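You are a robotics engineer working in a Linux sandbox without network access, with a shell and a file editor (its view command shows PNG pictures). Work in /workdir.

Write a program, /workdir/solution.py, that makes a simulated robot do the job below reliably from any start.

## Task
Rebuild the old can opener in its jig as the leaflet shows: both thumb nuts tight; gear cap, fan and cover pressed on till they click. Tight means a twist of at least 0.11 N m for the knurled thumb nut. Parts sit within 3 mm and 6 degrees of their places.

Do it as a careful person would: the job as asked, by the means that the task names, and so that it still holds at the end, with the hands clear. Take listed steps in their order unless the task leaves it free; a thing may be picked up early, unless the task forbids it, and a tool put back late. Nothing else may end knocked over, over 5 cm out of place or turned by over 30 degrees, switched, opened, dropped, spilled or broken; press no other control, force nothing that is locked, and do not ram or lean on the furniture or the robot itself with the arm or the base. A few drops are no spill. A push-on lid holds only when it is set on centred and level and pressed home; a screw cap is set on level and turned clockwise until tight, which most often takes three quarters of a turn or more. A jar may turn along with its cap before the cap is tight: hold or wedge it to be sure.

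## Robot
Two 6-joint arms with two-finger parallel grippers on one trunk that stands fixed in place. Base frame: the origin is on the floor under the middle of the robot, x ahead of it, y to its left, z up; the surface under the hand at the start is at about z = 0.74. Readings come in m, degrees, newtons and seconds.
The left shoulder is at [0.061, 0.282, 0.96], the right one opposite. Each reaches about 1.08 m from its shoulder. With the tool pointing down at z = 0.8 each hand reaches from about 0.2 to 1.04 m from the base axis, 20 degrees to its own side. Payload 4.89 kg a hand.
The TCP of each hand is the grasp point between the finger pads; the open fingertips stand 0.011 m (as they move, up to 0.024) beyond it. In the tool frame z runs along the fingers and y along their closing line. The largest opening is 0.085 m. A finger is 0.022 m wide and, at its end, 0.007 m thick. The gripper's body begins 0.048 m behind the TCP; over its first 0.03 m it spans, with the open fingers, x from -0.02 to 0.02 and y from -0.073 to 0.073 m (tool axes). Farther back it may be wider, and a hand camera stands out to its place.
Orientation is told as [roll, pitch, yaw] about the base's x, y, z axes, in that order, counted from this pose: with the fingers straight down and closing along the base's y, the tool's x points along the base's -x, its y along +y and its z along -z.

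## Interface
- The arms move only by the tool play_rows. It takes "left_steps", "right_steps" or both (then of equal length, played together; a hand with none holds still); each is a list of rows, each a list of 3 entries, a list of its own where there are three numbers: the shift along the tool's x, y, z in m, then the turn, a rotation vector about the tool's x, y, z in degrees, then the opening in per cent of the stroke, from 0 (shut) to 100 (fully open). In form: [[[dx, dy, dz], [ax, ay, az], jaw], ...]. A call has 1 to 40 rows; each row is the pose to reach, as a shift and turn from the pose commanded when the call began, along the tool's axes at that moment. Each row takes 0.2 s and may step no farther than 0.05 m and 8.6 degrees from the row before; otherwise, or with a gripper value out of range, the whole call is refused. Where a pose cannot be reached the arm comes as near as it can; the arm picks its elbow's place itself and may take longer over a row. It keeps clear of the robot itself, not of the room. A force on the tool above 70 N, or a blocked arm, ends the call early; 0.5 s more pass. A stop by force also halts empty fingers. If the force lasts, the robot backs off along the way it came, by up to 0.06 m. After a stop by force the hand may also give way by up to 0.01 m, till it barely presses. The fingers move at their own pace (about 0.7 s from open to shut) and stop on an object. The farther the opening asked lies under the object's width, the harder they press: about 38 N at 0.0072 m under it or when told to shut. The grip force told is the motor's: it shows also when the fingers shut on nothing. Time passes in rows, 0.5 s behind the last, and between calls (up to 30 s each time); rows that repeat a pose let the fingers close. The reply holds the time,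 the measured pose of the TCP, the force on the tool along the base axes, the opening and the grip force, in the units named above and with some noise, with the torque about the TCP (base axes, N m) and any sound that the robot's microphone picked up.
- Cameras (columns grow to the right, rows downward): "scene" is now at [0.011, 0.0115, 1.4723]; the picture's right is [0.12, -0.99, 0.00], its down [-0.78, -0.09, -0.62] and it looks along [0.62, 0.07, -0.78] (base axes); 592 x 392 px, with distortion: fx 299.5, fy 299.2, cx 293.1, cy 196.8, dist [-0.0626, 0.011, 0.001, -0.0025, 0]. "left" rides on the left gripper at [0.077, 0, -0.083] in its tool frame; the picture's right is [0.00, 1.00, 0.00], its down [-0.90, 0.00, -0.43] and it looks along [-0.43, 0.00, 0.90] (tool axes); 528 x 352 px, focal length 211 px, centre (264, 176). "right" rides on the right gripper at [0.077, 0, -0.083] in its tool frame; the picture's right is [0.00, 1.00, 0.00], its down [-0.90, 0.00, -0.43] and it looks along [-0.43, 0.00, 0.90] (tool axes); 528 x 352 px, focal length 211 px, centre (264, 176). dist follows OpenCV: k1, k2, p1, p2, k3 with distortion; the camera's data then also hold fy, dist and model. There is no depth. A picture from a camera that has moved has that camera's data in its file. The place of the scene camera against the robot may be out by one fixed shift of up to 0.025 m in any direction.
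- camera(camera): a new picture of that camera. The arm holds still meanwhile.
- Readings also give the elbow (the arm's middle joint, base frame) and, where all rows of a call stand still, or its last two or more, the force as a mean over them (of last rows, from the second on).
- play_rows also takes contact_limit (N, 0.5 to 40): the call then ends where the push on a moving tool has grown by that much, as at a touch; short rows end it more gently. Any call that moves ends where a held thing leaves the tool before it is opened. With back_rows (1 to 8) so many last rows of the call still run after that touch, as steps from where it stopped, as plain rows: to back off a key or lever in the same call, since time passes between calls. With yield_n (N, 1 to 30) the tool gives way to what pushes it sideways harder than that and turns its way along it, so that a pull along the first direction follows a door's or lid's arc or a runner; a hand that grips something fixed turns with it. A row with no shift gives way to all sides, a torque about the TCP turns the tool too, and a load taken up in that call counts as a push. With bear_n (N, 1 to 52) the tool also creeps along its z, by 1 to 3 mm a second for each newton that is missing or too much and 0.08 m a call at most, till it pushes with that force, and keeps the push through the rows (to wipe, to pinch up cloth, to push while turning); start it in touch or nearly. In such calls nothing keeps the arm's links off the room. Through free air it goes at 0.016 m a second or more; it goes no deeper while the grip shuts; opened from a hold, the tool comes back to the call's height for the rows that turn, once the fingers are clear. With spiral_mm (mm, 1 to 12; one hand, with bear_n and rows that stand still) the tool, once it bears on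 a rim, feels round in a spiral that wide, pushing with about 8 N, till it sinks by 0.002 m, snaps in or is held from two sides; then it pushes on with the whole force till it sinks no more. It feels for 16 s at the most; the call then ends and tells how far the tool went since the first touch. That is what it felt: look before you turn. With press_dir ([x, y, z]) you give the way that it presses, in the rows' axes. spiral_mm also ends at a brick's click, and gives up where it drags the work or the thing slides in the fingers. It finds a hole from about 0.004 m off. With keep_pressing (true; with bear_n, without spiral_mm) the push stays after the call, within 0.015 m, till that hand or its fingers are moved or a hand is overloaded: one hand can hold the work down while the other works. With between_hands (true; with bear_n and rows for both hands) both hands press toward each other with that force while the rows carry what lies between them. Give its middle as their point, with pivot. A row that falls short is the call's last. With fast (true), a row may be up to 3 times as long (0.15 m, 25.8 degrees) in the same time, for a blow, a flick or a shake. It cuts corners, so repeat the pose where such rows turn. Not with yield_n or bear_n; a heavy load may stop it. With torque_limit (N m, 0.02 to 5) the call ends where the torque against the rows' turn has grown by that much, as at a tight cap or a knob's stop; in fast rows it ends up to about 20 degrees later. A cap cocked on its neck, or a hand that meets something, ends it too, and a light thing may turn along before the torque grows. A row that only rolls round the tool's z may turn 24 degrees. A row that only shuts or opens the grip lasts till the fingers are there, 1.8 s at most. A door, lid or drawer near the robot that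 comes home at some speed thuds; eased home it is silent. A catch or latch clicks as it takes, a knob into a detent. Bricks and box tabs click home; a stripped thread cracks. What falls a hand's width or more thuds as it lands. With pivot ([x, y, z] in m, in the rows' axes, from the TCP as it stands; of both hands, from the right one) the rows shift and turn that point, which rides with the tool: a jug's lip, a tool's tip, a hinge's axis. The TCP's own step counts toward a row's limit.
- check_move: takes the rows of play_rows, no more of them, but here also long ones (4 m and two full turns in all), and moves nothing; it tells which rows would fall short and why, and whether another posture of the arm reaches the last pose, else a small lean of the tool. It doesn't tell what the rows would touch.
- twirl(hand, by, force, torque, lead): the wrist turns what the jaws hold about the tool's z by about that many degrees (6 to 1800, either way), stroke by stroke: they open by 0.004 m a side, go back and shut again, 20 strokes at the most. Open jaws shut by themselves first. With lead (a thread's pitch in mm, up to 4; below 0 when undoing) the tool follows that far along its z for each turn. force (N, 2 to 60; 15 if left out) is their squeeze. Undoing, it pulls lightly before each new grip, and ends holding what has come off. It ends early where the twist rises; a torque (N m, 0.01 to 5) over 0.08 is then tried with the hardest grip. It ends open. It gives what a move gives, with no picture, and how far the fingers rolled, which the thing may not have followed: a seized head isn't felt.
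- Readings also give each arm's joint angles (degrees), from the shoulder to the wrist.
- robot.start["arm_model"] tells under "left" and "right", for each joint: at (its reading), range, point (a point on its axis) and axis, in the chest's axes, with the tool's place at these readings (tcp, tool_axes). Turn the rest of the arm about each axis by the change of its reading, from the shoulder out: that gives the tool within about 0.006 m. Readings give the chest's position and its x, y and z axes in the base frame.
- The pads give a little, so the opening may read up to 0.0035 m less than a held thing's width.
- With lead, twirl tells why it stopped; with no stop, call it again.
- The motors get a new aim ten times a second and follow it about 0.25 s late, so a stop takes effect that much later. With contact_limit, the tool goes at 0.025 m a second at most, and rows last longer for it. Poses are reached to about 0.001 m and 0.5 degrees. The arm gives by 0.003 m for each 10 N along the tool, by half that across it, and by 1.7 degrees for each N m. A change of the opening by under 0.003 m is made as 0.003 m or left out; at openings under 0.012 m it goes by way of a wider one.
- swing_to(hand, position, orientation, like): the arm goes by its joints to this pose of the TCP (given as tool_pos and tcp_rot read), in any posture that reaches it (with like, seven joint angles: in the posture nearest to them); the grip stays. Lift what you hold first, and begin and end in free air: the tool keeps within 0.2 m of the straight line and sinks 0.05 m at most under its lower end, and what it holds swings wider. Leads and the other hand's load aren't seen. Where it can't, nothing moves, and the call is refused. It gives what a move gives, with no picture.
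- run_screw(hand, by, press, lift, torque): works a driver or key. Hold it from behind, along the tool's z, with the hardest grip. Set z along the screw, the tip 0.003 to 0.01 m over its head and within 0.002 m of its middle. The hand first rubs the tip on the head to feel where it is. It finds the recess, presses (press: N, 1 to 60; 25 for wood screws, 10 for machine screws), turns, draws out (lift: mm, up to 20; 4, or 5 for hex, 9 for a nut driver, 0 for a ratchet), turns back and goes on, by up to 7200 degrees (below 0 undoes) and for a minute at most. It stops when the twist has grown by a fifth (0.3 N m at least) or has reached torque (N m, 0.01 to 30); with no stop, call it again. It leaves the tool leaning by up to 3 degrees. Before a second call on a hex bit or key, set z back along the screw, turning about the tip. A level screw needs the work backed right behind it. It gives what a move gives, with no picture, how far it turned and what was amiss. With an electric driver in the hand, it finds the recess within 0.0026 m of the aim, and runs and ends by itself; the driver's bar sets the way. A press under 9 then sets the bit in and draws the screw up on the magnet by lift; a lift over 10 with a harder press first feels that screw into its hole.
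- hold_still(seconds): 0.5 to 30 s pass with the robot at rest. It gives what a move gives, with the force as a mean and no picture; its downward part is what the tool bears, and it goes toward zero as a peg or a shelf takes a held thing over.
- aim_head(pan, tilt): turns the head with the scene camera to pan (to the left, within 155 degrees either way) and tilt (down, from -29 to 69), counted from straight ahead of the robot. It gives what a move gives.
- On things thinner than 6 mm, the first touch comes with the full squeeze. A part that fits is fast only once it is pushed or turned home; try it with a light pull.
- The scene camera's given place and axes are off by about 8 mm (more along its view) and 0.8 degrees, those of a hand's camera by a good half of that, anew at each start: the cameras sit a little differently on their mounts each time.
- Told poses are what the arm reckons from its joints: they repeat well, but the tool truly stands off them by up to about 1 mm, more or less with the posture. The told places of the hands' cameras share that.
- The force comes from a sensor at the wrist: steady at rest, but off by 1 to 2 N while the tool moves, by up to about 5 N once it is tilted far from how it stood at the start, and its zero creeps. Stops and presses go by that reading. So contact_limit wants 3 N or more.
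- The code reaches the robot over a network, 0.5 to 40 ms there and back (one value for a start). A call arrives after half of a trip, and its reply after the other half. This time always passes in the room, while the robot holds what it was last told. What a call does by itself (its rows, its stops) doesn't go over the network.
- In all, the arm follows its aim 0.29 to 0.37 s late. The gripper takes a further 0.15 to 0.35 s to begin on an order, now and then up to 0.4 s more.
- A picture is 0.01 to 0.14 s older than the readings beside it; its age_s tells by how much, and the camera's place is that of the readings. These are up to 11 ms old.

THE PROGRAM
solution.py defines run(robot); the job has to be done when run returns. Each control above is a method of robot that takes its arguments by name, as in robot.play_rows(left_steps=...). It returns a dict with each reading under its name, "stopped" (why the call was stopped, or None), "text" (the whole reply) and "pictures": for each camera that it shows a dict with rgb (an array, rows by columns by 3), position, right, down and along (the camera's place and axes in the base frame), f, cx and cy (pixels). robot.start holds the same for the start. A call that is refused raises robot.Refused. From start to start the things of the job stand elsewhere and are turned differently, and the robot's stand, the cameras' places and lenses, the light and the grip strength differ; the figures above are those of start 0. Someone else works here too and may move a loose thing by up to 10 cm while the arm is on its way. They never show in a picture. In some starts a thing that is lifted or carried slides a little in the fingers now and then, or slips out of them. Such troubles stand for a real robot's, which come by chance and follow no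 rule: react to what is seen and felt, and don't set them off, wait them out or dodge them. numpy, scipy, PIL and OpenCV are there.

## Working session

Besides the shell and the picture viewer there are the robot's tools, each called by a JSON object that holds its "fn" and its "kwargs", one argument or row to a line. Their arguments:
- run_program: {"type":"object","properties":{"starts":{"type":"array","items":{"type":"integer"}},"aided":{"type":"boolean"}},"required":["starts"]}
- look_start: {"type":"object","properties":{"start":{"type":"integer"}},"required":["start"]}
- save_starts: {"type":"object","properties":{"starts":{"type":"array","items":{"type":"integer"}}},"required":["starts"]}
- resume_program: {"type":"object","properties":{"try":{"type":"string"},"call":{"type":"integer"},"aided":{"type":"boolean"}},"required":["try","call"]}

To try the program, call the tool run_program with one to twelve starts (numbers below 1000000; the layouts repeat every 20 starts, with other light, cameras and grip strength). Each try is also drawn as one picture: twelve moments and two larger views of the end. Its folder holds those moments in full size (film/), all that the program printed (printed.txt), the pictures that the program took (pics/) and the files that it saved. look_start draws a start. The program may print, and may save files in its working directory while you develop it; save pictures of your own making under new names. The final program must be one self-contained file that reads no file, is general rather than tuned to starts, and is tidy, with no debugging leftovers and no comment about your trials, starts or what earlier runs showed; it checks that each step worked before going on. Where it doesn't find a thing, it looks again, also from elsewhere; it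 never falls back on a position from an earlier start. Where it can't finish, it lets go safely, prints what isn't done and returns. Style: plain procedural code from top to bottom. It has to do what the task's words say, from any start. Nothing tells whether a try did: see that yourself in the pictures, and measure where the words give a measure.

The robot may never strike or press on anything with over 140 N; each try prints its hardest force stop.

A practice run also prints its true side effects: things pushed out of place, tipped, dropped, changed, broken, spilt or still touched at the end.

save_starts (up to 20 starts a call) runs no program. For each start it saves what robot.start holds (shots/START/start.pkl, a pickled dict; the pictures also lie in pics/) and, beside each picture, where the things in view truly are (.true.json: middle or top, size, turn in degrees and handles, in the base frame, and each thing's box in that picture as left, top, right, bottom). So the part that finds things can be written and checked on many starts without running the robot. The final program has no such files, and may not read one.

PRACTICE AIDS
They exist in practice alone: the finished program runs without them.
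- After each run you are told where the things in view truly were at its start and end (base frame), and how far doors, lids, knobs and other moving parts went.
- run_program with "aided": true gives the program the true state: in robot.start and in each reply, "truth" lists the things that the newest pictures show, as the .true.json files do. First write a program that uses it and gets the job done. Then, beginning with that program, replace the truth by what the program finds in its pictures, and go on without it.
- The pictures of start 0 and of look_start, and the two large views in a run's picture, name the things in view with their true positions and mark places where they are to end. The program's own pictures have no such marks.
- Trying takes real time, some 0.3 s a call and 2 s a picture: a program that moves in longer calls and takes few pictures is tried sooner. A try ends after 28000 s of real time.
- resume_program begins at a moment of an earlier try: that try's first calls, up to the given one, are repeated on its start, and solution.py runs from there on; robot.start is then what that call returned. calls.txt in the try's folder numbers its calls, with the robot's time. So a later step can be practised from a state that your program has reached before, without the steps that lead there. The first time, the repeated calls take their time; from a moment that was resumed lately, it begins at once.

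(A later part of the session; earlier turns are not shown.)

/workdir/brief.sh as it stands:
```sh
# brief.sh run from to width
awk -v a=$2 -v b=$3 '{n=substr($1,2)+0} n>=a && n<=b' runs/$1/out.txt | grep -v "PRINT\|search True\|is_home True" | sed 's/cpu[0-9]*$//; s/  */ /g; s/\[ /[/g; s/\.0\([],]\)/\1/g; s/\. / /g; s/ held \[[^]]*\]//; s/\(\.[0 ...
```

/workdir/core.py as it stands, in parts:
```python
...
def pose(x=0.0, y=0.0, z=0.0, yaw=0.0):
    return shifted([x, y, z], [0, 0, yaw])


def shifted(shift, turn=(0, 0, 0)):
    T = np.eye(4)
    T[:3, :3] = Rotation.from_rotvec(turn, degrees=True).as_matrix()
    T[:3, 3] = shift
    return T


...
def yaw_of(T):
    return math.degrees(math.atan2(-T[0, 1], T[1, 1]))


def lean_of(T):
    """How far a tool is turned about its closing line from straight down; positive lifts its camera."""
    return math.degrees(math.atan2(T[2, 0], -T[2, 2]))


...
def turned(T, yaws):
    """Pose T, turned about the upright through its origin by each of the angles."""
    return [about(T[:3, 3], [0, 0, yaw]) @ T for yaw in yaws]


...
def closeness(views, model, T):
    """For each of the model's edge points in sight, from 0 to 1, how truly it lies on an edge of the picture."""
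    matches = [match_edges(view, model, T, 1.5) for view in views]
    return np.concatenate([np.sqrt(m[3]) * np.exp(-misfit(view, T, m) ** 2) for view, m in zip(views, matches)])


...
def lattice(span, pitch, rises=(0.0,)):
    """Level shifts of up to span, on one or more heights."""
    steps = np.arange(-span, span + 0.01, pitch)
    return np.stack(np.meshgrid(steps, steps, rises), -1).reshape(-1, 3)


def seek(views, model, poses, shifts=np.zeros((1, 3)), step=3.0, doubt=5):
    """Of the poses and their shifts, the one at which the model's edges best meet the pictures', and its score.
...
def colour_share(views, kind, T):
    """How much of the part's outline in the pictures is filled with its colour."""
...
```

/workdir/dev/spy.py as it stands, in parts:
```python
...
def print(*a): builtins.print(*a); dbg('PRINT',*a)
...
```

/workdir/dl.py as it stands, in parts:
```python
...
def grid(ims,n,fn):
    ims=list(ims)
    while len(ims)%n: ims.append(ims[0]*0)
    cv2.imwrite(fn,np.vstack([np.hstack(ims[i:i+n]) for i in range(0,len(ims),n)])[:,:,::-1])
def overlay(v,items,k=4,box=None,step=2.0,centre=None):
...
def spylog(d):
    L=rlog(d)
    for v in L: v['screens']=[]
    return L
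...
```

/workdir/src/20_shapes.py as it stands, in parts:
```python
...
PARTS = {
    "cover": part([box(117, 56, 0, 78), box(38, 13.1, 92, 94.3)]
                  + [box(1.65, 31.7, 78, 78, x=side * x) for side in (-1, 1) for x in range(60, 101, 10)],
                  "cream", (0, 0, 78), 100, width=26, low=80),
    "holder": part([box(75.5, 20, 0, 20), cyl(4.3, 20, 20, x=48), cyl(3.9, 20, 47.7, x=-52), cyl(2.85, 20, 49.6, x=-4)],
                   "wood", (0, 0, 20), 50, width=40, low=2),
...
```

{"fn": "run_program", "kwargs": {
  "starts": [120,121,122,123],
  "aided": true
}}

```text
start 120: the program ran to its end; ended at 833 s after 346 calls; force stops 0; side effects: none; picture: runs/036_start120/film.png
truly, at the start (base frame, m): bronze bush middle [0.531, 0.192, 0.747], turned -29.0 degrees; bronze bush middle [0.734, 0.186, 0.747], turned -144.0 degrees; thick drive shaft middle [0.629, 0.287, 0.766], turned -89.0 degrees; thin idler pin middle [0.63, 0.239, 0.767], turned -89.0 degrees; large drive gear middle [0.51, 0.435, 0.749], turned -142.0 degrees; red idler gear middle [0.764, 0.02, 0.753], turned -6.0 degrees; motor rotor middle [0.501, -0.059, 0.782], turned -151.0 degrees; brass spacer middle [0.355, -0.057, 0.75], turned -99.0 degrees; brass spacer middle [0.723, -0.199, 0.75], turned 170.0 degrees; motor stator middle [0.759, -0.102, 0.755], turned -165.0 degrees; bearing bridge middle [0.683, -0.386, 0.744], turned 166.0 degrees; micro switch block middle [0.534, -0.196, 0.751], turned 165.0 degrees; iron foot weight middle [0.767, 0.091, 0.756], turned -115.0 degrees; gear retaining cap middle [0.489, 0.036, 0.745], turned 119.0 degrees; knurled thumb nut middle [0.768, -0.182, 0.745], turned 112.0 degrees; knurled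 thumb nut middle [0.585, -0.221, 0.745], turned -119.0 degrees
truly, at the end (base frame, m): bronze bush middle [0.531, 0.192, 0.747], turned -29.0 degrees; bronze bush middle [0.734, 0.186, 0.747], turned -144.0 degrees; thick drive shaft middle [0.629, 0.287, 0.766], turned -89.0 degrees; thin idler pin middle [0.63, 0.239, 0.767], turned -89.0 degrees; large drive gear middle [0.51, 0.435, 0.749], turned -142.0 degrees; red idler gear middle [0.764, 0.02, 0.753], turned -6.0 degrees; motor rotor middle [0.501, -0.059, 0.782], turned -151.0 degrees; brass spacer middle [0.355, -0.057, 0.75], turned -99.0 degrees; brass spacer middle [0.429, -0.32, 0.75], turned -17.0 degrees; motor stator middle [0.414, -0.2, 0.776], turned 0.0 degrees; bearing bridge middle [0.683, -0.386, 0.744], turned 166.0 degrees; micro switch block middle [0.534, -0.196, 0.751], turned 165.0 degrees; iron foot weight middle [0.767, 0.091, 0.756], turned -115.0 degrees; gear retaining cap middle [0.489, 0.036, 0.745], turned 119.0 degrees; knurled thumb nut middle [0.518, -0.373, 0.745], turned 8.0 degrees; knurled thumb nut middle [0.585, -0.221, 0.745], turned -119.0 degrees
the stator is not where it was
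the stator is not where it was
the stator is not where it was
the stator is not where it was
Not done: bush, bush, shaft, pin, gear, cap, idler, rotor, spacer, spacer, stator, bridge, nut, nut, fan, switch, weight, cover.

start 121: the program ran to its end; ended at 909 s after 315 calls; force stops 0; side effects: none; picture: runs/036_start121/film.png
truly, at the start (base frame, m): bronze bush middle [0.369, 0.257, 0.747], turned -69.0 degrees; bronze bush middle [0.726, 0.163, 0.747], turned -37.0 degrees; thick drive shaft middle [0.597, 0.395, 0.766], turned -105.0 degrees; thin idler pin middle [0.584, 0.349, 0.767], turned -105.0 degrees; large drive gear middle [0.466, 0.239, 0.749], turned 156.0 degrees; red idler gear middle [0.461, 0.491, 0.753], turned -15.0 degrees; motor rotor middle [0.75, 0.381, 0.782], turned 29.0 degrees; brass spacer middle [0.629, -0.106, 0.75], turned 129.0 degrees; brass spacer middle [0.666, -0.298, 0.75], turned -63.0 degrees; motor stator middle [0.475, -0.19, 0.755], turned -2.0 degrees; bearing bridge middle [0.467, 0.085, 0.744], turned 171.0 degrees; micro switch block middle [0.537, -0.117, 0.751], turned -1.0 degrees; iron foot weight middle [0.719, -0.075, 0.756], turned 124.0 degrees; gear retaining cap middle [0.34, 0.311, 0.745], turned 45.0 degrees; knurled thumb nut middle [0.631, -0.191, 0.745], turned -127.0 degrees; knurled thumb nut middle [0.774, -0.195, 0.745], turned 9.0 degrees
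truly, at the end (base frame, m): bronze bush middle [0.369, 0.257, 0.747], turned -69.0 degrees; bronze bush middle [0.726, 0.163, 0.747], turned -37.0 degrees; thick drive shaft middle [0.597, 0.395, 0.766], turned -105.0 degrees; thin idler pin middle [0.584, 0.349, 0.767], turned -105.0 degrees; large drive gear middle [0.466, 0.239, 0.749], turned 156.0 degrees; red idler gear middle [0.461, 0.491, 0.753], turned -15.0 degrees; motor rotor middle [0.75, 0.381, 0.782], turned 29.0 degrees; brass spacer middle [0.629, -0.106, 0.75], turned 129.0 degrees; brass spacer middle [0.666, -0.298, 0.75], turned -63.0 degrees; motor stator middle [0.413, -0.1, 0.776], turned 0.0 degrees; bearing bridge middle [0.467, 0.085, 0.744], turned 171.0 degrees; micro switch block middle [0.537, -0.117, 0.751], turned -1.0 degrees; iron foot weight middle [0.719, -0.075, 0.756], turned 124.0 degrees; gear retaining cap middle [0.284, 0.362, 0.745], turned 39.0 degrees; knurled thumb nut middle [0.631, -0.191, 0.745], turned -127.0 degrees; knurled thumb nut middle [0.774, -0.195, 0.745], turned 9.0 degrees
Not done: bush, bush, shaft, pin, gear, cap, idler, rotor, spacer, spacer, stator, bridge, nut, nut, fan, switch, weight, cover.

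start 122: the program ran to its end; ended at 886 s after 377 calls; force stops 0; side effects: none; picture: runs/036_start122/film.png
truly, at the start (base frame, m): bronze bush middle [0.475, 0.306, 0.747], turned -49.0 degrees; bronze bush middle [0.549, 0.192, 0.747], turned 78.0 degrees; thick drive shaft middle [0.642, 0.405, 0.766], turned -90.0 degrees; large drive gear middle [0.447, 0.235, 0.749], turned 155.0 degrees; red idler gear middle [0.78, 0.508, 0.753], turned 19.0 degrees; motor rotor middle [0.908, 0.205, 0.782], turned 29.0 degrees; brass spacer middle [0.578, -0.135, 0.75], turned 18.0 degrees; brass spacer middle [0.454, -0.271, 0.75], turned 93.0 degrees; motor stator middle [0.429, -0.12, 0.755], turned -153.0 degrees; bearing bridge middle [0.474, 0.002, 0.744], turned -69.0 degrees; micro switch block middle [0.825, 0.004, 0.751], turned 38.0 degrees; iron foot weight middle [0.512, 0.098, 0.756], turned 59.0 degrees; gear retaining cap middle [0.57, 0.351, 0.745], turned -61.0 degrees; knurled thumb nut middle [0.793, -0.206, 0.745], turned 15.0 degrees; knurled thumb nut middle [0.645, -0.076, 0.745], turned 74.0 degrees; blue cooling fan middle [0.666, -0.242, 0.746], turned -107.0 degrees
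truly, at the end (base frame, m): bronze bush middle [0.475, 0.306, 0.747], turned -49.0 degrees; bronze bush middle [0.744, 0.157, 0.749], turned 143.0 degrees; thin idler pin middle [0.642, 0.357, 0.767], turned -90.0 degrees; large drive gear middle [0.447, 0.235, 0.749], turned 155.0 degrees; red idler gear middle [0.78, 0.508, 0.753], turned 19.0 degrees; motor rotor middle [0.908, 0.205, 0.782], turned 29.0 degrees; brass spacer middle [0.56, -0.139, 0.75], turned 75.0 degrees; brass spacer middle [0.454, -0.271, 0.75], turned 93.0 degrees; motor stator middle [0.429, -0.12, 0.755], turned -153.0 degrees; bearing bridge middle [0.474, 0.002, 0.744], turned -69.0 degrees; micro switch block middle [0.823, 0.005, 0.751], turned 40.0 degrees; iron foot weight middle [0.512, 0.098, 0.756], turned 59.0 degrees; gear retaining cap middle [0.511, -0.208, 0.745], turned 59.0 degrees; knurled thumb nut middle [0.645, -0.076, 0.745], turned 74.0 degrees; blue cooling fan middle [0.666, -0.242, 0.746], turned -107.0 degrees; can opener cover middle [0.893, 0.411, 0.787], turned -86.0 degrees
Not done: bush, bush, shaft, pin, gear, cap, idler, rotor, spacer, spacer, stator, bridge, nut, nut, fan, switch, weight, cover.

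start 123: the program ran to its end; ended at 998 s after 359 calls; force stops 0; side effects: canner stator on the floor; picture: runs/036_start123/film.png
truly, at the start (base frame, m): bronze bush middle [0.521, -0.007, 0.747], turned -156.0 degrees; bronze bush middle [0.538, 0.09, 0.747], turned 46.0 degrees; thick drive shaft middle [0.653, 0.42, 0.766], turned -88.0 degrees; thin idler pin middle [0.655, 0.372, 0.767], turned -88.0 degrees; large drive gear middle [0.753, 0.316, 0.749], turned -94.0 degrees; red idler gear middle [0.605, 0.503, 0.753], turned 116.0 degrees; motor rotor middle [0.489, 0.34, 0.782], turned 47.0 degrees; brass spacer middle [0.605, -0.136, 0.75], turned 28.0 degrees; brass spacer middle [0.772, -0.054, 0.75], turned 19.0 degrees; motor stator middle [0.752, -0.197, 0.755], turned 108.0 degrees; bearing bridge middle [0.418, 0.062, 0.744], turned -167.0 degrees; micro switch block middle [0.512, -0.157, 0.751], turned 134.0 degrees; iron foot weight middle [0.842, 0.011, 0.756], turned 13.0 degrees; gear retaining cap middle [0.711, 0.486, 0.745], turned 97.0 degrees; knurled thumb nut middle [0.772, 0.074, 0.745], turned 173.0 degrees; knurled thumb nut middle [0.832, -0.139, 0.745], turned 55.0 degrees
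truly, at the end (base frame, m): bronze bush middle [0.521, -0.007, 0.747], turned -156.0 degrees; bronze bush middle [0.538, 0.09, 0.747], turned 46.0 degrees; thick drive shaft middle [0.653, 0.42, 0.766], turned -88.0 degrees; thin idler pin middle [0.655, 0.372, 0.767], turned -88.0 degrees; large drive gear middle [0.753, 0.316, 0.749], turned -94.0 degrees; red idler gear middle [0.605, 0.503, 0.753], turned 116.0 degrees; motor rotor middle [0.489, 0.34, 0.782], turned 47.0 degrees; brass spacer middle [0.605, -0.136, 0.75], turned 28.0 degrees; bearing bridge middle [0.418, 0.063, 0.744], turned -167.0 degrees; micro switch block middle [0.439, -0.1, 0.751], turned 0.0 degrees; iron foot weight middle [0.842, 0.011, 0.756], turned 13.0 degrees; gear retaining cap middle [0.711, 0.486, 0.745], turned 97.0 degrees; knurled thumb nut middle [0.772, 0.074, 0.745], turned 173.0 degrees; knurled thumb nut middle [0.832, -0.139, 0.745], turned 55.0 degrees; blue cooling fan middle [0.639, -0.333, 0.746], turned 136.0 degrees; can opener cover middle [0.92, 0.333, 0.787], turned -107.0 degrees
Not done: bush, bush, shaft, pin, gear, cap, idler, rotor, spacer, spacer, stator, bridge, nut, nut, fan, switch, weight, cover.
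```

```bash
cd /workdir; for s in 120 121; do echo "== $s"; sh brief.sh 036_start$s 50 999 175 | grep -v "search\|STOP sink"; done
```

```text
== 120
#54 t70 calibrate [609.7 -0.2 740 ] yaw -0.0 res 0.1 g0.6 
#54 t70 take_stock unsure [] 
#54 t70 === test stator flip
#61 t105 pick stator right at [165.8 -96.6 0 ] yaw 15 lean -24 w 75.9 
#70 t132 put_down [-217.0 -200.5 19.3] up 0.1 s19.3[1.4 1.2 -3.7] 
#77 t147 inspect stator spot [-196 -200 62.] -> m1.5 [-170 -202 13.] tilt 167 TRUE [([-170, -202, 13], 168)] 
#77 t147 draw_out TROUBLE the stator lies so that it cannot be taken 
#77 t147 pick TROUBLE the stator lies so that it cannot be taken 
#77 t147 SETUP the stator lies so that it cannot be taken
#83 t170 inspect stator spot [-146 -201 4.] -> m1.4 [-170 -202 13.] tilt 167 TRUE [([-170, -202, 13], 168)] 
#89 t187 pick stator right at [-189.2 -201.6 23.8] yaw 0 lean 42 w 75.9 
#95 t209 put_down [-203.6 -199.7 19.8] up 0.0 s19.8[0.1 0 -3.5] 
#102 t224 inspect stator spot [-175 -200 58.] -> m1.4 [-188 -200 36.] tilt 90 TRUE [([-189, -200, 36], 90)] 
#106 t234 pick TROUBLE the stator is not where it was 
#113 t248 inspect stator spot [-174 -200 58.] -> m1.3 [-188 -200 36.] tilt 90 TRUE [([-189, -200, 36], 90)] 
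#117 t258 pick TROUBLE the stator is not where it was 
#124 t273 inspect stator spot [-174 -200 58.] -> m1.3 [-188 -200 36.] tilt 90 TRUE [([-189, -200, 36], 90)] 
#148 t310 inspect stator spot [-192 -198 78.] -> m1.3 [-188 -200 36.] tilt 90 TRUE [([-189, -200, 36], 90)] 
#154 t332 inspect stator spot [-168 -222 5.] -> m1.2 [-188 -200 36.] tilt 90 TRUE [([-189, -200, 36], 90)] 
#160 t354 inspect stator spot [-153 -108 5.] -> None TRUE [([-189, -200, 36], 90)] 
#166 t393 inspect stator spot [-189 -171 44.] -> m1.3 [-188 -200 36.] tilt 90 TRUE [([-189, -200, 36], 90)] 
#192 t440 inspect stator spot [-165 -237 32.] -> m1.3 [-188 -200 36.] tilt 90 TRUE [([-189, -200, 36], 90)] 
#198 t460 pick stator right at [-202.6 -199.9 19.5 ] yaw -0 lean -0 w 77.1 
#205 t482 put_down [-210.1 -199.8 20.9 ] up -0.0 s20.9[0.7 0.3 -2.9] 
#212 t496 inspect stator spot [-181 -200 59.] -> m1.3 [-196 -200 36.] tilt 90 TRUE [([-196, -200, 36], 90)] 
#216 t506 pick TROUBLE the stator is not where it was 
#223 t521 inspect stator spot [-181 -200 58.] -> m1.3 [-196 -200 36.] tilt 90 TRUE [([-196, -200, 36], 90)] 
#227 t531 pick TROUBLE the stator is not where it was 
#227 t531 GAVE UP stator
#228 t533 === test spacer ends
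#234 t543 pick spacer right at [113.1 -198.5 0 ] yaw 0 lean -24 w 11.7 
#241 t566 put_down [-194.5 -319.6 5.7] up 0.1 s5.7[0.7 1.8 0.9] 
#248 t581 inspect spacer spot [-179 -320 9.] -> m1.4 [-184 -319 6.] tilt 90 TRUE [([-255, -57, 10], 0), ([-184, -319, 6], 90)] 
#254 t591 pick spacer right at [-194.3 -318.5 6 ] yaw 89 lean -0 w 20.1 
#260 t613 put_down [-208.3 -310.0 5.9] up -0.0 s5.9[0.5 0.4 0.1] 
#267 t628 inspect spacer spot [-208 -326 6.] -> m1.3 [-209 -320 6.] tilt 90 TRUE [([-255, -57, 10], 0), ([-208, -320, 6], 90)] 
#275 t640 pick spacer right at [-207.7 -308.1 6 ] yaw 87 lean -35 w 11.7 
#281 t662 put_down [-180.1 -319.6 -1.8] up 1.0 s-1.9[1 1.4 0.8] 
#288 t678 inspect spacer spot [-180 -320 14.] -> m1.5 [-181 -320 10.] tilt 0 TRUE [([-255, -57, 10], 0), ([-180, -320, 10], 0)] 
#288 t678 RECOVERED spacer
#288 t678 === test nut ends
#294 t689 pick nut right at [158.6 -181.0 -0 ] yaw -0 lean -24 w 17.7 
#300 t711 put_down [-99.3 -379.4 8.4] up 0.1 s8.5[0 1.8 -0.1] 
#307 t728 inspect nut spot [-94 -374 10.] -> m1.3 [-93 -378 9.] tilt 90 TRUE [([-93, -378, 9], 90), ([-25, -221, 5], 0)] 
#313 t740 pick nut right at [-95.7 -382.1 8.7 ] yaw -44 lean 0 w 9.9 
#319 t761 put_down [-88.4 -365.1 8.6 ] up 0.0 s8.6[0.9 0.3 1.2] 
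#326 t776 inspect nut spot [-88 -357 9.] -> m1.4 [-88 -360 9.] tilt 90 TRUE [([-87, -360, 9], 90), ([-25, -221, 5], 0)] 
#332 t790 pick nut right at [-87.6 -365.3 8.7 ] yaw -90 lean -35 w 18.0 
#338 t812 put_down [-91.8 -372.7 6.0] up 1.0 s6.0[0 1.4 0.9] 
#345 t828 inspect nut spot [-92 -373 14.] -> m1.7 [-91 -373 5.] tilt 0 TRUE [([-91, -373, 5], 0), ([-25, -221, 5], 0)] 
#345 t828 RECOVERED nut
== 121
#54 t67 calibrate [609.6 99.5 740 ] yaw -0.1 res 0.2 g0.7 
#54 t67 take_stock unsure [] 
#54 t67 === test stator flip
#61 t100 pick stator right at [-151.7 -288.5 0 ] yaw -2 lean -24 w 76.2 
#68 t123 put_down [-220.8 -199.9 55.4] up 0.1 s55.5[-3.5 1.5 -1.2] s55.5[-3.3 1.7 -1.2] 
#75 t137 inspect stator spot [-185 -200 24.] -> None TRUE [([-196, -200, 36], 90)] 
#100 t178 inspect stator spot [-243 150 22.] -> None TRUE [([-196, -200, 36], 90)] 
#106 t222 inspect stator spot [-246 114 58.] -> None TRUE [([-196, -200, 36], 90)] 
#112 t265 inspect stator spot [-249 96 78.] -> None TRUE [([-196, -200, 36], 90)] 
#118 t308 inspect stator spot [-243 168 5.] -> None TRUE [([-196, -200, 36], 90)] 
#143 t372 inspect stator spot [-201 -54 78.] -> None TRUE [([-196, -200, 36], 90)] 
#149 t413 inspect stator spot [-168 -96 5.] -> None TRUE [([-196, -200, 36], 90)] 
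#149 t413 SETUP not found
#155 t456 inspect stator spot [-185 -200 24.] -> None TRUE [([-196, -200, 36], 90)] 
#180 t498 inspect stator spot [111 60 22.] -> None TRUE [([-196, -200, 36], 90)] 
#186 t541 inspect stator spot [105 45 44.] -> None TRUE [([-196, -200, 36], 90)] 
#192 t584 inspect stator spot [-243 150 22.] -> None TRUE [([-196, -200, 36], 90)] 
#198 t627 inspect stator spot [-246 129 44.] -> None TRUE [([-196, -200, 36], 90)] 
#223 t691 inspect stator spot [-201 -54 78.] -> None TRUE [([-196, -200, 36], 90)] 
#229 t734 inspect stator spot [-168 -99 5.] -> None TRUE [([-196, -200, 36], 90)] 
#229 t734 GAVE UP stator
#229 t734 === test cap ends
#234 t765 pick TROUBLE the cap is not where it was 
#234 t765 SETUP the cap is not where it was
#241 t781 inspect cap spot [-271 210 8.] -> None TRUE [([-326, 262, 5], 0)] 
#266 t816 inspect cap spot [-219 -105 78.] -> None TRUE [([-326, 262, 5], 0)] 
#272 t829 inspect cap spot [-216 -123 58.] -> None TRUE [([-326, 262, 5], 0)] 
#278 t843 inspect cap spot [-210 -138 44.] -> None TRUE [([-326, 262, 5], 0)] 
#284 t857 inspect cap spot [-207 -159 22.] -> None TRUE [([-326, 262, 5], 0)] 
#308 t890 inspect cap spot [-219 -198 78.] -> None TRUE [([-326, 262, 5], 0)] 
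#314 t904 inspect cap spot [-198 -231 5.] -> None TRUE [([-326, 262, 5], 0)] 
#314 t904 GAVE UP cap
```

```bash
cd /workdir && for s in 122 123; do echo "== $s"; sh brief.sh 036_start$s 50 999 175 | grep -v "search\|STOP sink"; done
```

```text
== 122
#54 t68 calibrate [660.1 100.3 740 ] yaw -0.0 res 0.2 g0.7 
#54 t68 take_stock unsure [] 
#54 t68 === test spacer leaf
#61 t102 pick spacer right at [-81.9 -235.4 0 ] yaw -0 lean -0 w 11.5 
#71 t129 inspect spacer spot [203 -48 43.] -> m1.3 [171 -42 6.] tilt 90 TRUE [([170, -41, 6], 90), ([-206, -371, 10], 0)] 
#77 t141 pick spacer right at [181.1 -39.3 6 ] yaw 17 lean 0 w 11.5 
#83 t162 put_down [-104.3 -320.0 6.2] up -0.0 s6.3[0.6 1.1 1.5] 
#90 t177 inspect spacer spot [-120 -320 6.] -> m1.3 [-115 -320 6.] tilt 90 TRUE [([-116, -319, 6], 90), ([-206, -371, 10], 0)] 
#98 t189 pick spacer right at [-107 -320.2 6 ] yaw -2 lean -35 w 11.5 
#105 t210 put_down [-99.7 -239.8 1.6] up 1.0 s1.6[1.7 -0.3 -0.9] s1.6[1.7 -0.6 -0.9] 
#112 t226 inspect spacer spot [-100 -240 18.] -> m1.5 [-100 -240 10.] tilt 0 TRUE [([-100, -239, 10], 0), ([-206, -371, 10], 0)] 
#112 t226 RECOVERED spacer
#112 t226 === test nut leaf
#118 t237 pick nut right at [133.4 -307.0 0 ] yaw 0 lean -0 w 17.3 
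#128 t262 inspect nut spot [213 -32 45.] -> m1.6 [183 -35 5.] tilt 0 TRUE [([182, -33, 5], 180), ([-15, -176, 5], 0)] 
#128 t262 RECOVERED nut
#128 t262 === test bush leaf
#135 t279 pick bush left at [-110.6 91.5 0 ] yaw -0 lean 0 w 17.6 
#146 t309 inspect bush spot [204 -20 46.] -> m1.3 [178 -36 8.] tilt 0 TRUE [([-185, 206, 7], 0), ([84, 57, 9], 90)] 
#146 t309 RECOVERED bush
#146 t309 === test cap leaf
#153 t342 pick cap left at [-90.1 250.7 0 ] yaw -0 lean 0 w 15.8 
#164 t373 inspect cap spot [209 -107 39.] -> m1.5 [187 -118 5.] tilt 180 TRUE [([186, -117, 5], 180)] 
#170 t388 pick cap right at [186.2 -117.8 9.7 ] yaw -50 lean -35 w 15.5 
#178 t412 put_down [-136.1 -319.9 15.8] up -0.0 s15.8[1.9 -1.2 -0.8] 
#185 t427 inspect cap spot [-144 -320 16.] -> m1.1 [-141 -320 8.] tilt 90 TRUE [([-141, -318, 8], 90)] 
#209 t460 inspect cap spot [-141 -318 13.] -> m1.2 [-141 -319 8.] tilt 90 TRUE [([-141, -318, 8], 90)] 
#215 t472 pick cap right at [-145.1 -319.2 7.8 ] yaw -1 lean 55 w 15.8 
#221 t492 put_down [-149.2 -309.1 2.9] up 1.0 s3.0[1.4 0.9 0.3] 
#228 t508 inspect cap spot [-149 -309 11.] -> m1.4 [-149 -310 5.] tilt 180 TRUE [([-149, -309, 5], 180)] 
#234 t519 pick cap right at [-149 -310.3 9.7 ] yaw 0 lean -35 w 15.8 
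#240 t540 put_down [-136.0 -319.7 16.4] up -0.0 s16.4[0.5 -1.4 -1.3] 
#247 t556 inspect cap spot [-144 -320 16.] -> m1.1 [-140 -321 8.] tilt 90 TRUE [([-141, -320, 8], 90)] 
#271 t588 inspect cap spot [-141 -321 13.] -> m1.1 [-140 -322 8.] tilt 90 TRUE [([-141, -320, 8], 90)] 
#277 t603 inspect cap spot [237 -96 58.] -> None TRUE [([-141, -320, 8], 90)] 
#283 t624 inspect cap spot [-204 -18 78.] -> None TRUE [([-141, -320, 8], 90)] 
#289 t650 inspect cap spot [-192 -27 78.] -> None TRUE [([-141, -320, 8], 90)] 
#295 t676 pick cap right at [-144.6 -320.8 7.8 ] yaw -4 lean 55 w 15.8 
#301 t696 put_down [-149.0 -309.4 3.7] up 1.0 s3.7[2 1 1.9] 
#308 t713 inspect cap spot [-149 -309 12.] -> m1.5 [-150 -311 5.] tilt 180 TRUE [([-150, -310, 5], 180)] 
#314 t724 pick cap right at [-149.9 -311.2 9.7 ] yaw -0 lean -35 w 15.8 
#320 t746 put_down [-136.1 -320.4 16.1] up -0.0 s16.1[1.1 -0.6 -0.1] 
#327 t761 inspect cap spot [-144 -320 16.] -> m1.2 [-141 -321 8.] tilt 90 TRUE [([-141, -320, 8], 90)] 
#351 t794 inspect cap spot [-141 -321 13.] -> m1.1 [-141 -321 8.] tilt 90 TRUE [([-141, -320, 8], 90)] 
#357 t809 inspect cap spot [237 -96 58.] -> None TRUE [([-141, -320, 8], 90)] 
#363 t837 inspect cap spot [-201 -21 78.] -> None TRUE [([-141, -320, 8], 90)] 
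#369 t860 pick cap right at [-144.8 -320.9 7.8 ] yaw -2 lean 55 w 15.5 
#369 t860 GAVE UP cap
#375 t880 put_down [-148.9 -309.0 2.6] up 1.0 s2.7[1.8 1 1.4] 
== 123
#54 t68 calibrate [659.6 100.6 740 ] yaw 0.1 res 0.2 g0.7 
#54 t68 take_stock unsure [] 
#54 t68 === test stator drop
#61 t101 pick stator right at [97.1 -314.9 0 ] yaw -73 lean 0 w 75.9 
#64 t110 HEARD thud
#70 t122 inspect stator spot [-291 -10 141.] -> None TRUE [([-119, 135, 13], 168)] 
#76 t164 inspect stator spot [-260 -10 141.] -> None TRUE [([-119, 135, 13], 168)] 
#100 t224 inspect stator spot [-120 -15 22.] -> m1.1 [-71 20 48.] tilt 67 TRUE [([-119, 135, 13], 168)] 
#106 t268 inspect stator spot [-138 -111 22.] -> None TRUE [([-119, 135, 13], 168)] 
#112 t311 inspect stator spot [66 -129 5.] -> None TRUE [([-119, 135, 13], 168)] 
#119 t356 inspect stator spot [-114 129 44.] -> m1.5 [-120 135 13.] tilt 167 TRUE [([-119, 135, 13], 168)] 
#125 t386 pick stator left at [-128.2 117.7 23.8] yaw -116 lean -22 w 75.9 
#133 t411 put_down [-239.6 120.2 20.1] up 0.0 s20.2[-1.4 1.7 -0.9] 
#140 t425 inspect stator spot [-268 120 58.] -> m1.2 [-254 120 36.] tilt 90 TRUE [([-254, 120, 36], 90)] 
#164 t460 inspect stator spot [-249 108 58.] -> m1.2 [-255 120 36.] tilt 90 TRUE [([-254, 120, 36], 90)] 
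#170 t480 pick stator left at [-239.7 119.9 19.5 ] yaw 1 lean -35 w 75.9 
#178 t504 put_down [-248.5 120.7 0.9] up 1.0 s1.0[-0.8 1.5 -1.1] 
#185 t518 inspect stator spot [-211 121 30.] -> m1.5 [-232 121 15.] tilt 0 TRUE [([-231, 121, 15], 0)] 
#185 t518 RECOVERED stator
#185 t518 === test switch drop
#192 t536 pick switch right at [-147.7 -257.6 0 ] yaw -45 lean -0 w 28.1 
#202 t559 inspect switch spot [-254 -54 105.] -> m1.2 [-284 -67 5.] tilt 90 TRUE [([-284, -66, 5], 90)] 
#226 t602 inspect switch spot [-282 -69 13.] -> m1.2 [-284 -67 5.] tilt 90 TRUE [([-284, -66, 5], 90)] 
#232 t614 pick switch right at [-272.3 -69.0 5 ] yaw -13 lean -35 w 28.1 
#238 t634 put_down [-221.2 -200.1 -0.2] up 1.0 s-0.3[-1.3 -1.2 2.1] 
#245 t649 inspect switch spot [-221 -200 16.] -> m1.2 [-221 -200 12.] tilt 0 TRUE [([-221, -200, 11], 0)] 
#270 t684 inspect switch spot [-249 105 44.] -> None TRUE [([-221, -200, 11], 0)] 
#270 t684 RECOVERED switch
#270 t684 === test stator drop
#276 t705 pick stator left at [-248.5 120.7 0 ] yaw 0 lean -0 w 75.9 
#279 t712 HEARD thud, thud
#285 t725 inspect stator spot [-230 113 144.] -> None TRUE [([-403, 407, -725], 0)] 
#291 t746 inspect stator spot [-261 113 144.] -> None TRUE [([-403, 407, -725], 0)] 
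#315 t785 inspect stator spot [-237 567 78.] -> None TRUE [([-403, 407, -725], 0)] 
#322 t830 inspect stator spot [-180 -159 78.] -> None TRUE [([-403, 407, -725], 0)] 
#328 t866 inspect stator spot [-171 -180 58.] -> None TRUE [([-403, 407, -725], 0)] 
#334 t903 inspect stator spot [-234 -108 78.] -> None TRUE [([-403, 407, -725], 0)] 
#358 t964 inspect stator spot [-123 -18 22.] -> None TRUE [([-403, 407, -725], 0)] 
#358 t964 GAVE UP stator
```

```bash
cd /workdir && cat > t55.py <<'EOF'
from rs import *
ims=[]; m=PARTS['stator']['model']
L=spylog('036_start120'); th=[v for v in L if v['n']==102][0]['rest']['result']
for v in L:
    if v['n'] in range(97,107) or v['n'] in range(193,199):
        print(v['n'],v['tag'],'lean %.0f yaw %.0f'%(lean_of(v['tool']),yaw_of(v['tool'])),'score %.2f'%seek([v],m,turned(th['T'],(-3,0,3)),lattice(6,.75))[1],'share %.3f'%colour_share([v],'stator',th['T']))
        if v['tag']=='watch' or v['n']==100: ims.append(overlay(v,[(m,th['T'])],2,(320,320)))
ims=ims[:4]
while len(ims)<4: ims.append(ims[0]*0)
L=spylog('036_start121'); V=[v for v in L if v['tag']=='inspect'][:3]; H=V[0]['H']
T=H@pose(-196,-200,0)@shifted([0,0,0],[0,90,0])@shifted([-53,0,-14.7]); T=seek(V,m,turned(T,(-2,0,2)),lattice(5,1))[0]
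print('121',seek(V,m,[T])[1],closeness(V,m,T).mean(),colour_share(V,'stator',T)); ims+=[overlay(v,[(m,T)],2,(320,320)) for v in V]
grid(ims,4,'v/a.png')
EOF
python3 t55.py
```

```text
98 inspect lean -0 yaw -65 score 0.72 share 0.216
100 inspect lean 0 yaw 0 score 0.71 share 0.084
102 inspect lean 0 yaw 65 score 0.74 share 0.134
104 watch lean 55 yaw -0 score 0.45 share 0.194
106 watch lean 55 yaw -1 score 0.41 share 0.167
194 watch lean 0 yaw -1 score 0.75 share 0.095
196 watch lean -0 yaw -1 score 0.75 share 0.096
121 0.8032887828593351 0.5304614112007967 0.009636764414608479
```

View /workdir/v/a.png

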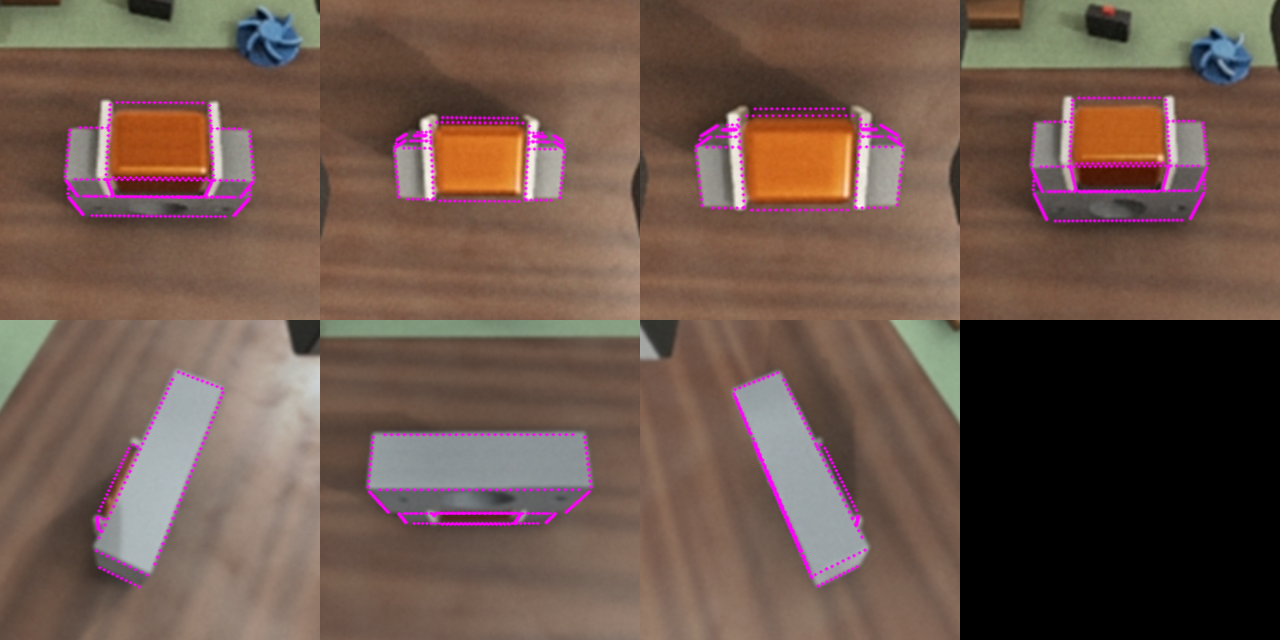

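```bash
cd /workdir && ls && wc -l src/* && cat mk.py && cat edit.py
```

```text
A.pkl
R0.pkl
R1.pkl
__pycache__
a1
a2
audit.py
ba0.py
brief.sh
cal0.npy
cals.pkl
cals_told.pkl
cals_tool.pkl
core.py
core_old.py
dev
dev_old
dl.py
e1.py
e2.py
e3.py
e4.py
e5.py
e6.py
edit.py
eng.py
final_035.py
finds.pkl
fitb.py
fitbase.py
fitparts.py
geo.py
holds.pkl
lib0.py
mk.py
mkthings.py
o1
o15a
o15b
o18a
o18a1
o18a2
o18a3
o18b
o18c
o18d
o18e
o2
oa
ob
p.out
pics
pl.py
precover.py
rs.py
runs
shots
show.sh
solution.py
src
src_ctx4
src_ctx5
src_ctx6a
src_ctx7a
src_ctx8a
src_old
start0
t1.py
t10.py
t11.py
t12.py
t13.py
t14.py
t15.py
t16.py
t17.py
t18.py
t19.py
t2.py
t20.py
t21.py
t22.py
t23.py
t24.py
t25.py
t26.py
t27.py
t28.py
t29.py
t3.py
t30.py
t31.py
t32.py
t33.py
t34.py
t35.py
t36.py
t37.py
t38.py
t39.py
t4.py
t40.py
t41.py
t42.py
t43.py
t44.py
t45.py
t46.py
t47.py
t48.py
t49.py
t5.py
t50.py
t51.py
t52.py
t53.py
t54.py
t55.py
t6.py
t7.py
t8.py
t9.py
tcal.py
things.pkl
v
   32 src/10_head.py
  106 src/20_shapes.py
  142 src/30_geom.py
   91 src/35_room.py
  132 src/40_arm.py
  156 src/50_eye.py
   37 src/55_cal.py
  365 src/60_find.py
  260 src/70_hold.py
  167 src/80_fit.py
   47 src/90_run.py
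 1535 total
import glob,sys
src=''.join(open(f).read() for f in sorted(glob.glob('src/*.py')))
open('core.py','w').write(src)
open('solution.py','w').write(src.rstrip('\n')+'\n'+''.join('\n\n'+open(f).read() for f in sys.argv[1:]))
def sub(f,a,b):
    f='/workdir/src/'+f; s=open(f).read(); assert s.count(a)==1,(f,a,s.count(a)); open(f,'w').write(s.replace(a,b))
def func(f,name,new):
    import re
    f='/workdir/src/'+f; s=open(f).read(); m=re.search(r'^def %s\(.*?(?=^def |^# ---|\Z)'%name,s,re.S|re.M); assert m,name
    open(f,'w').write(s[:m.start()]+(new.strip('\n')+'\n\n\n' if new else '')+s[m.end():])
```

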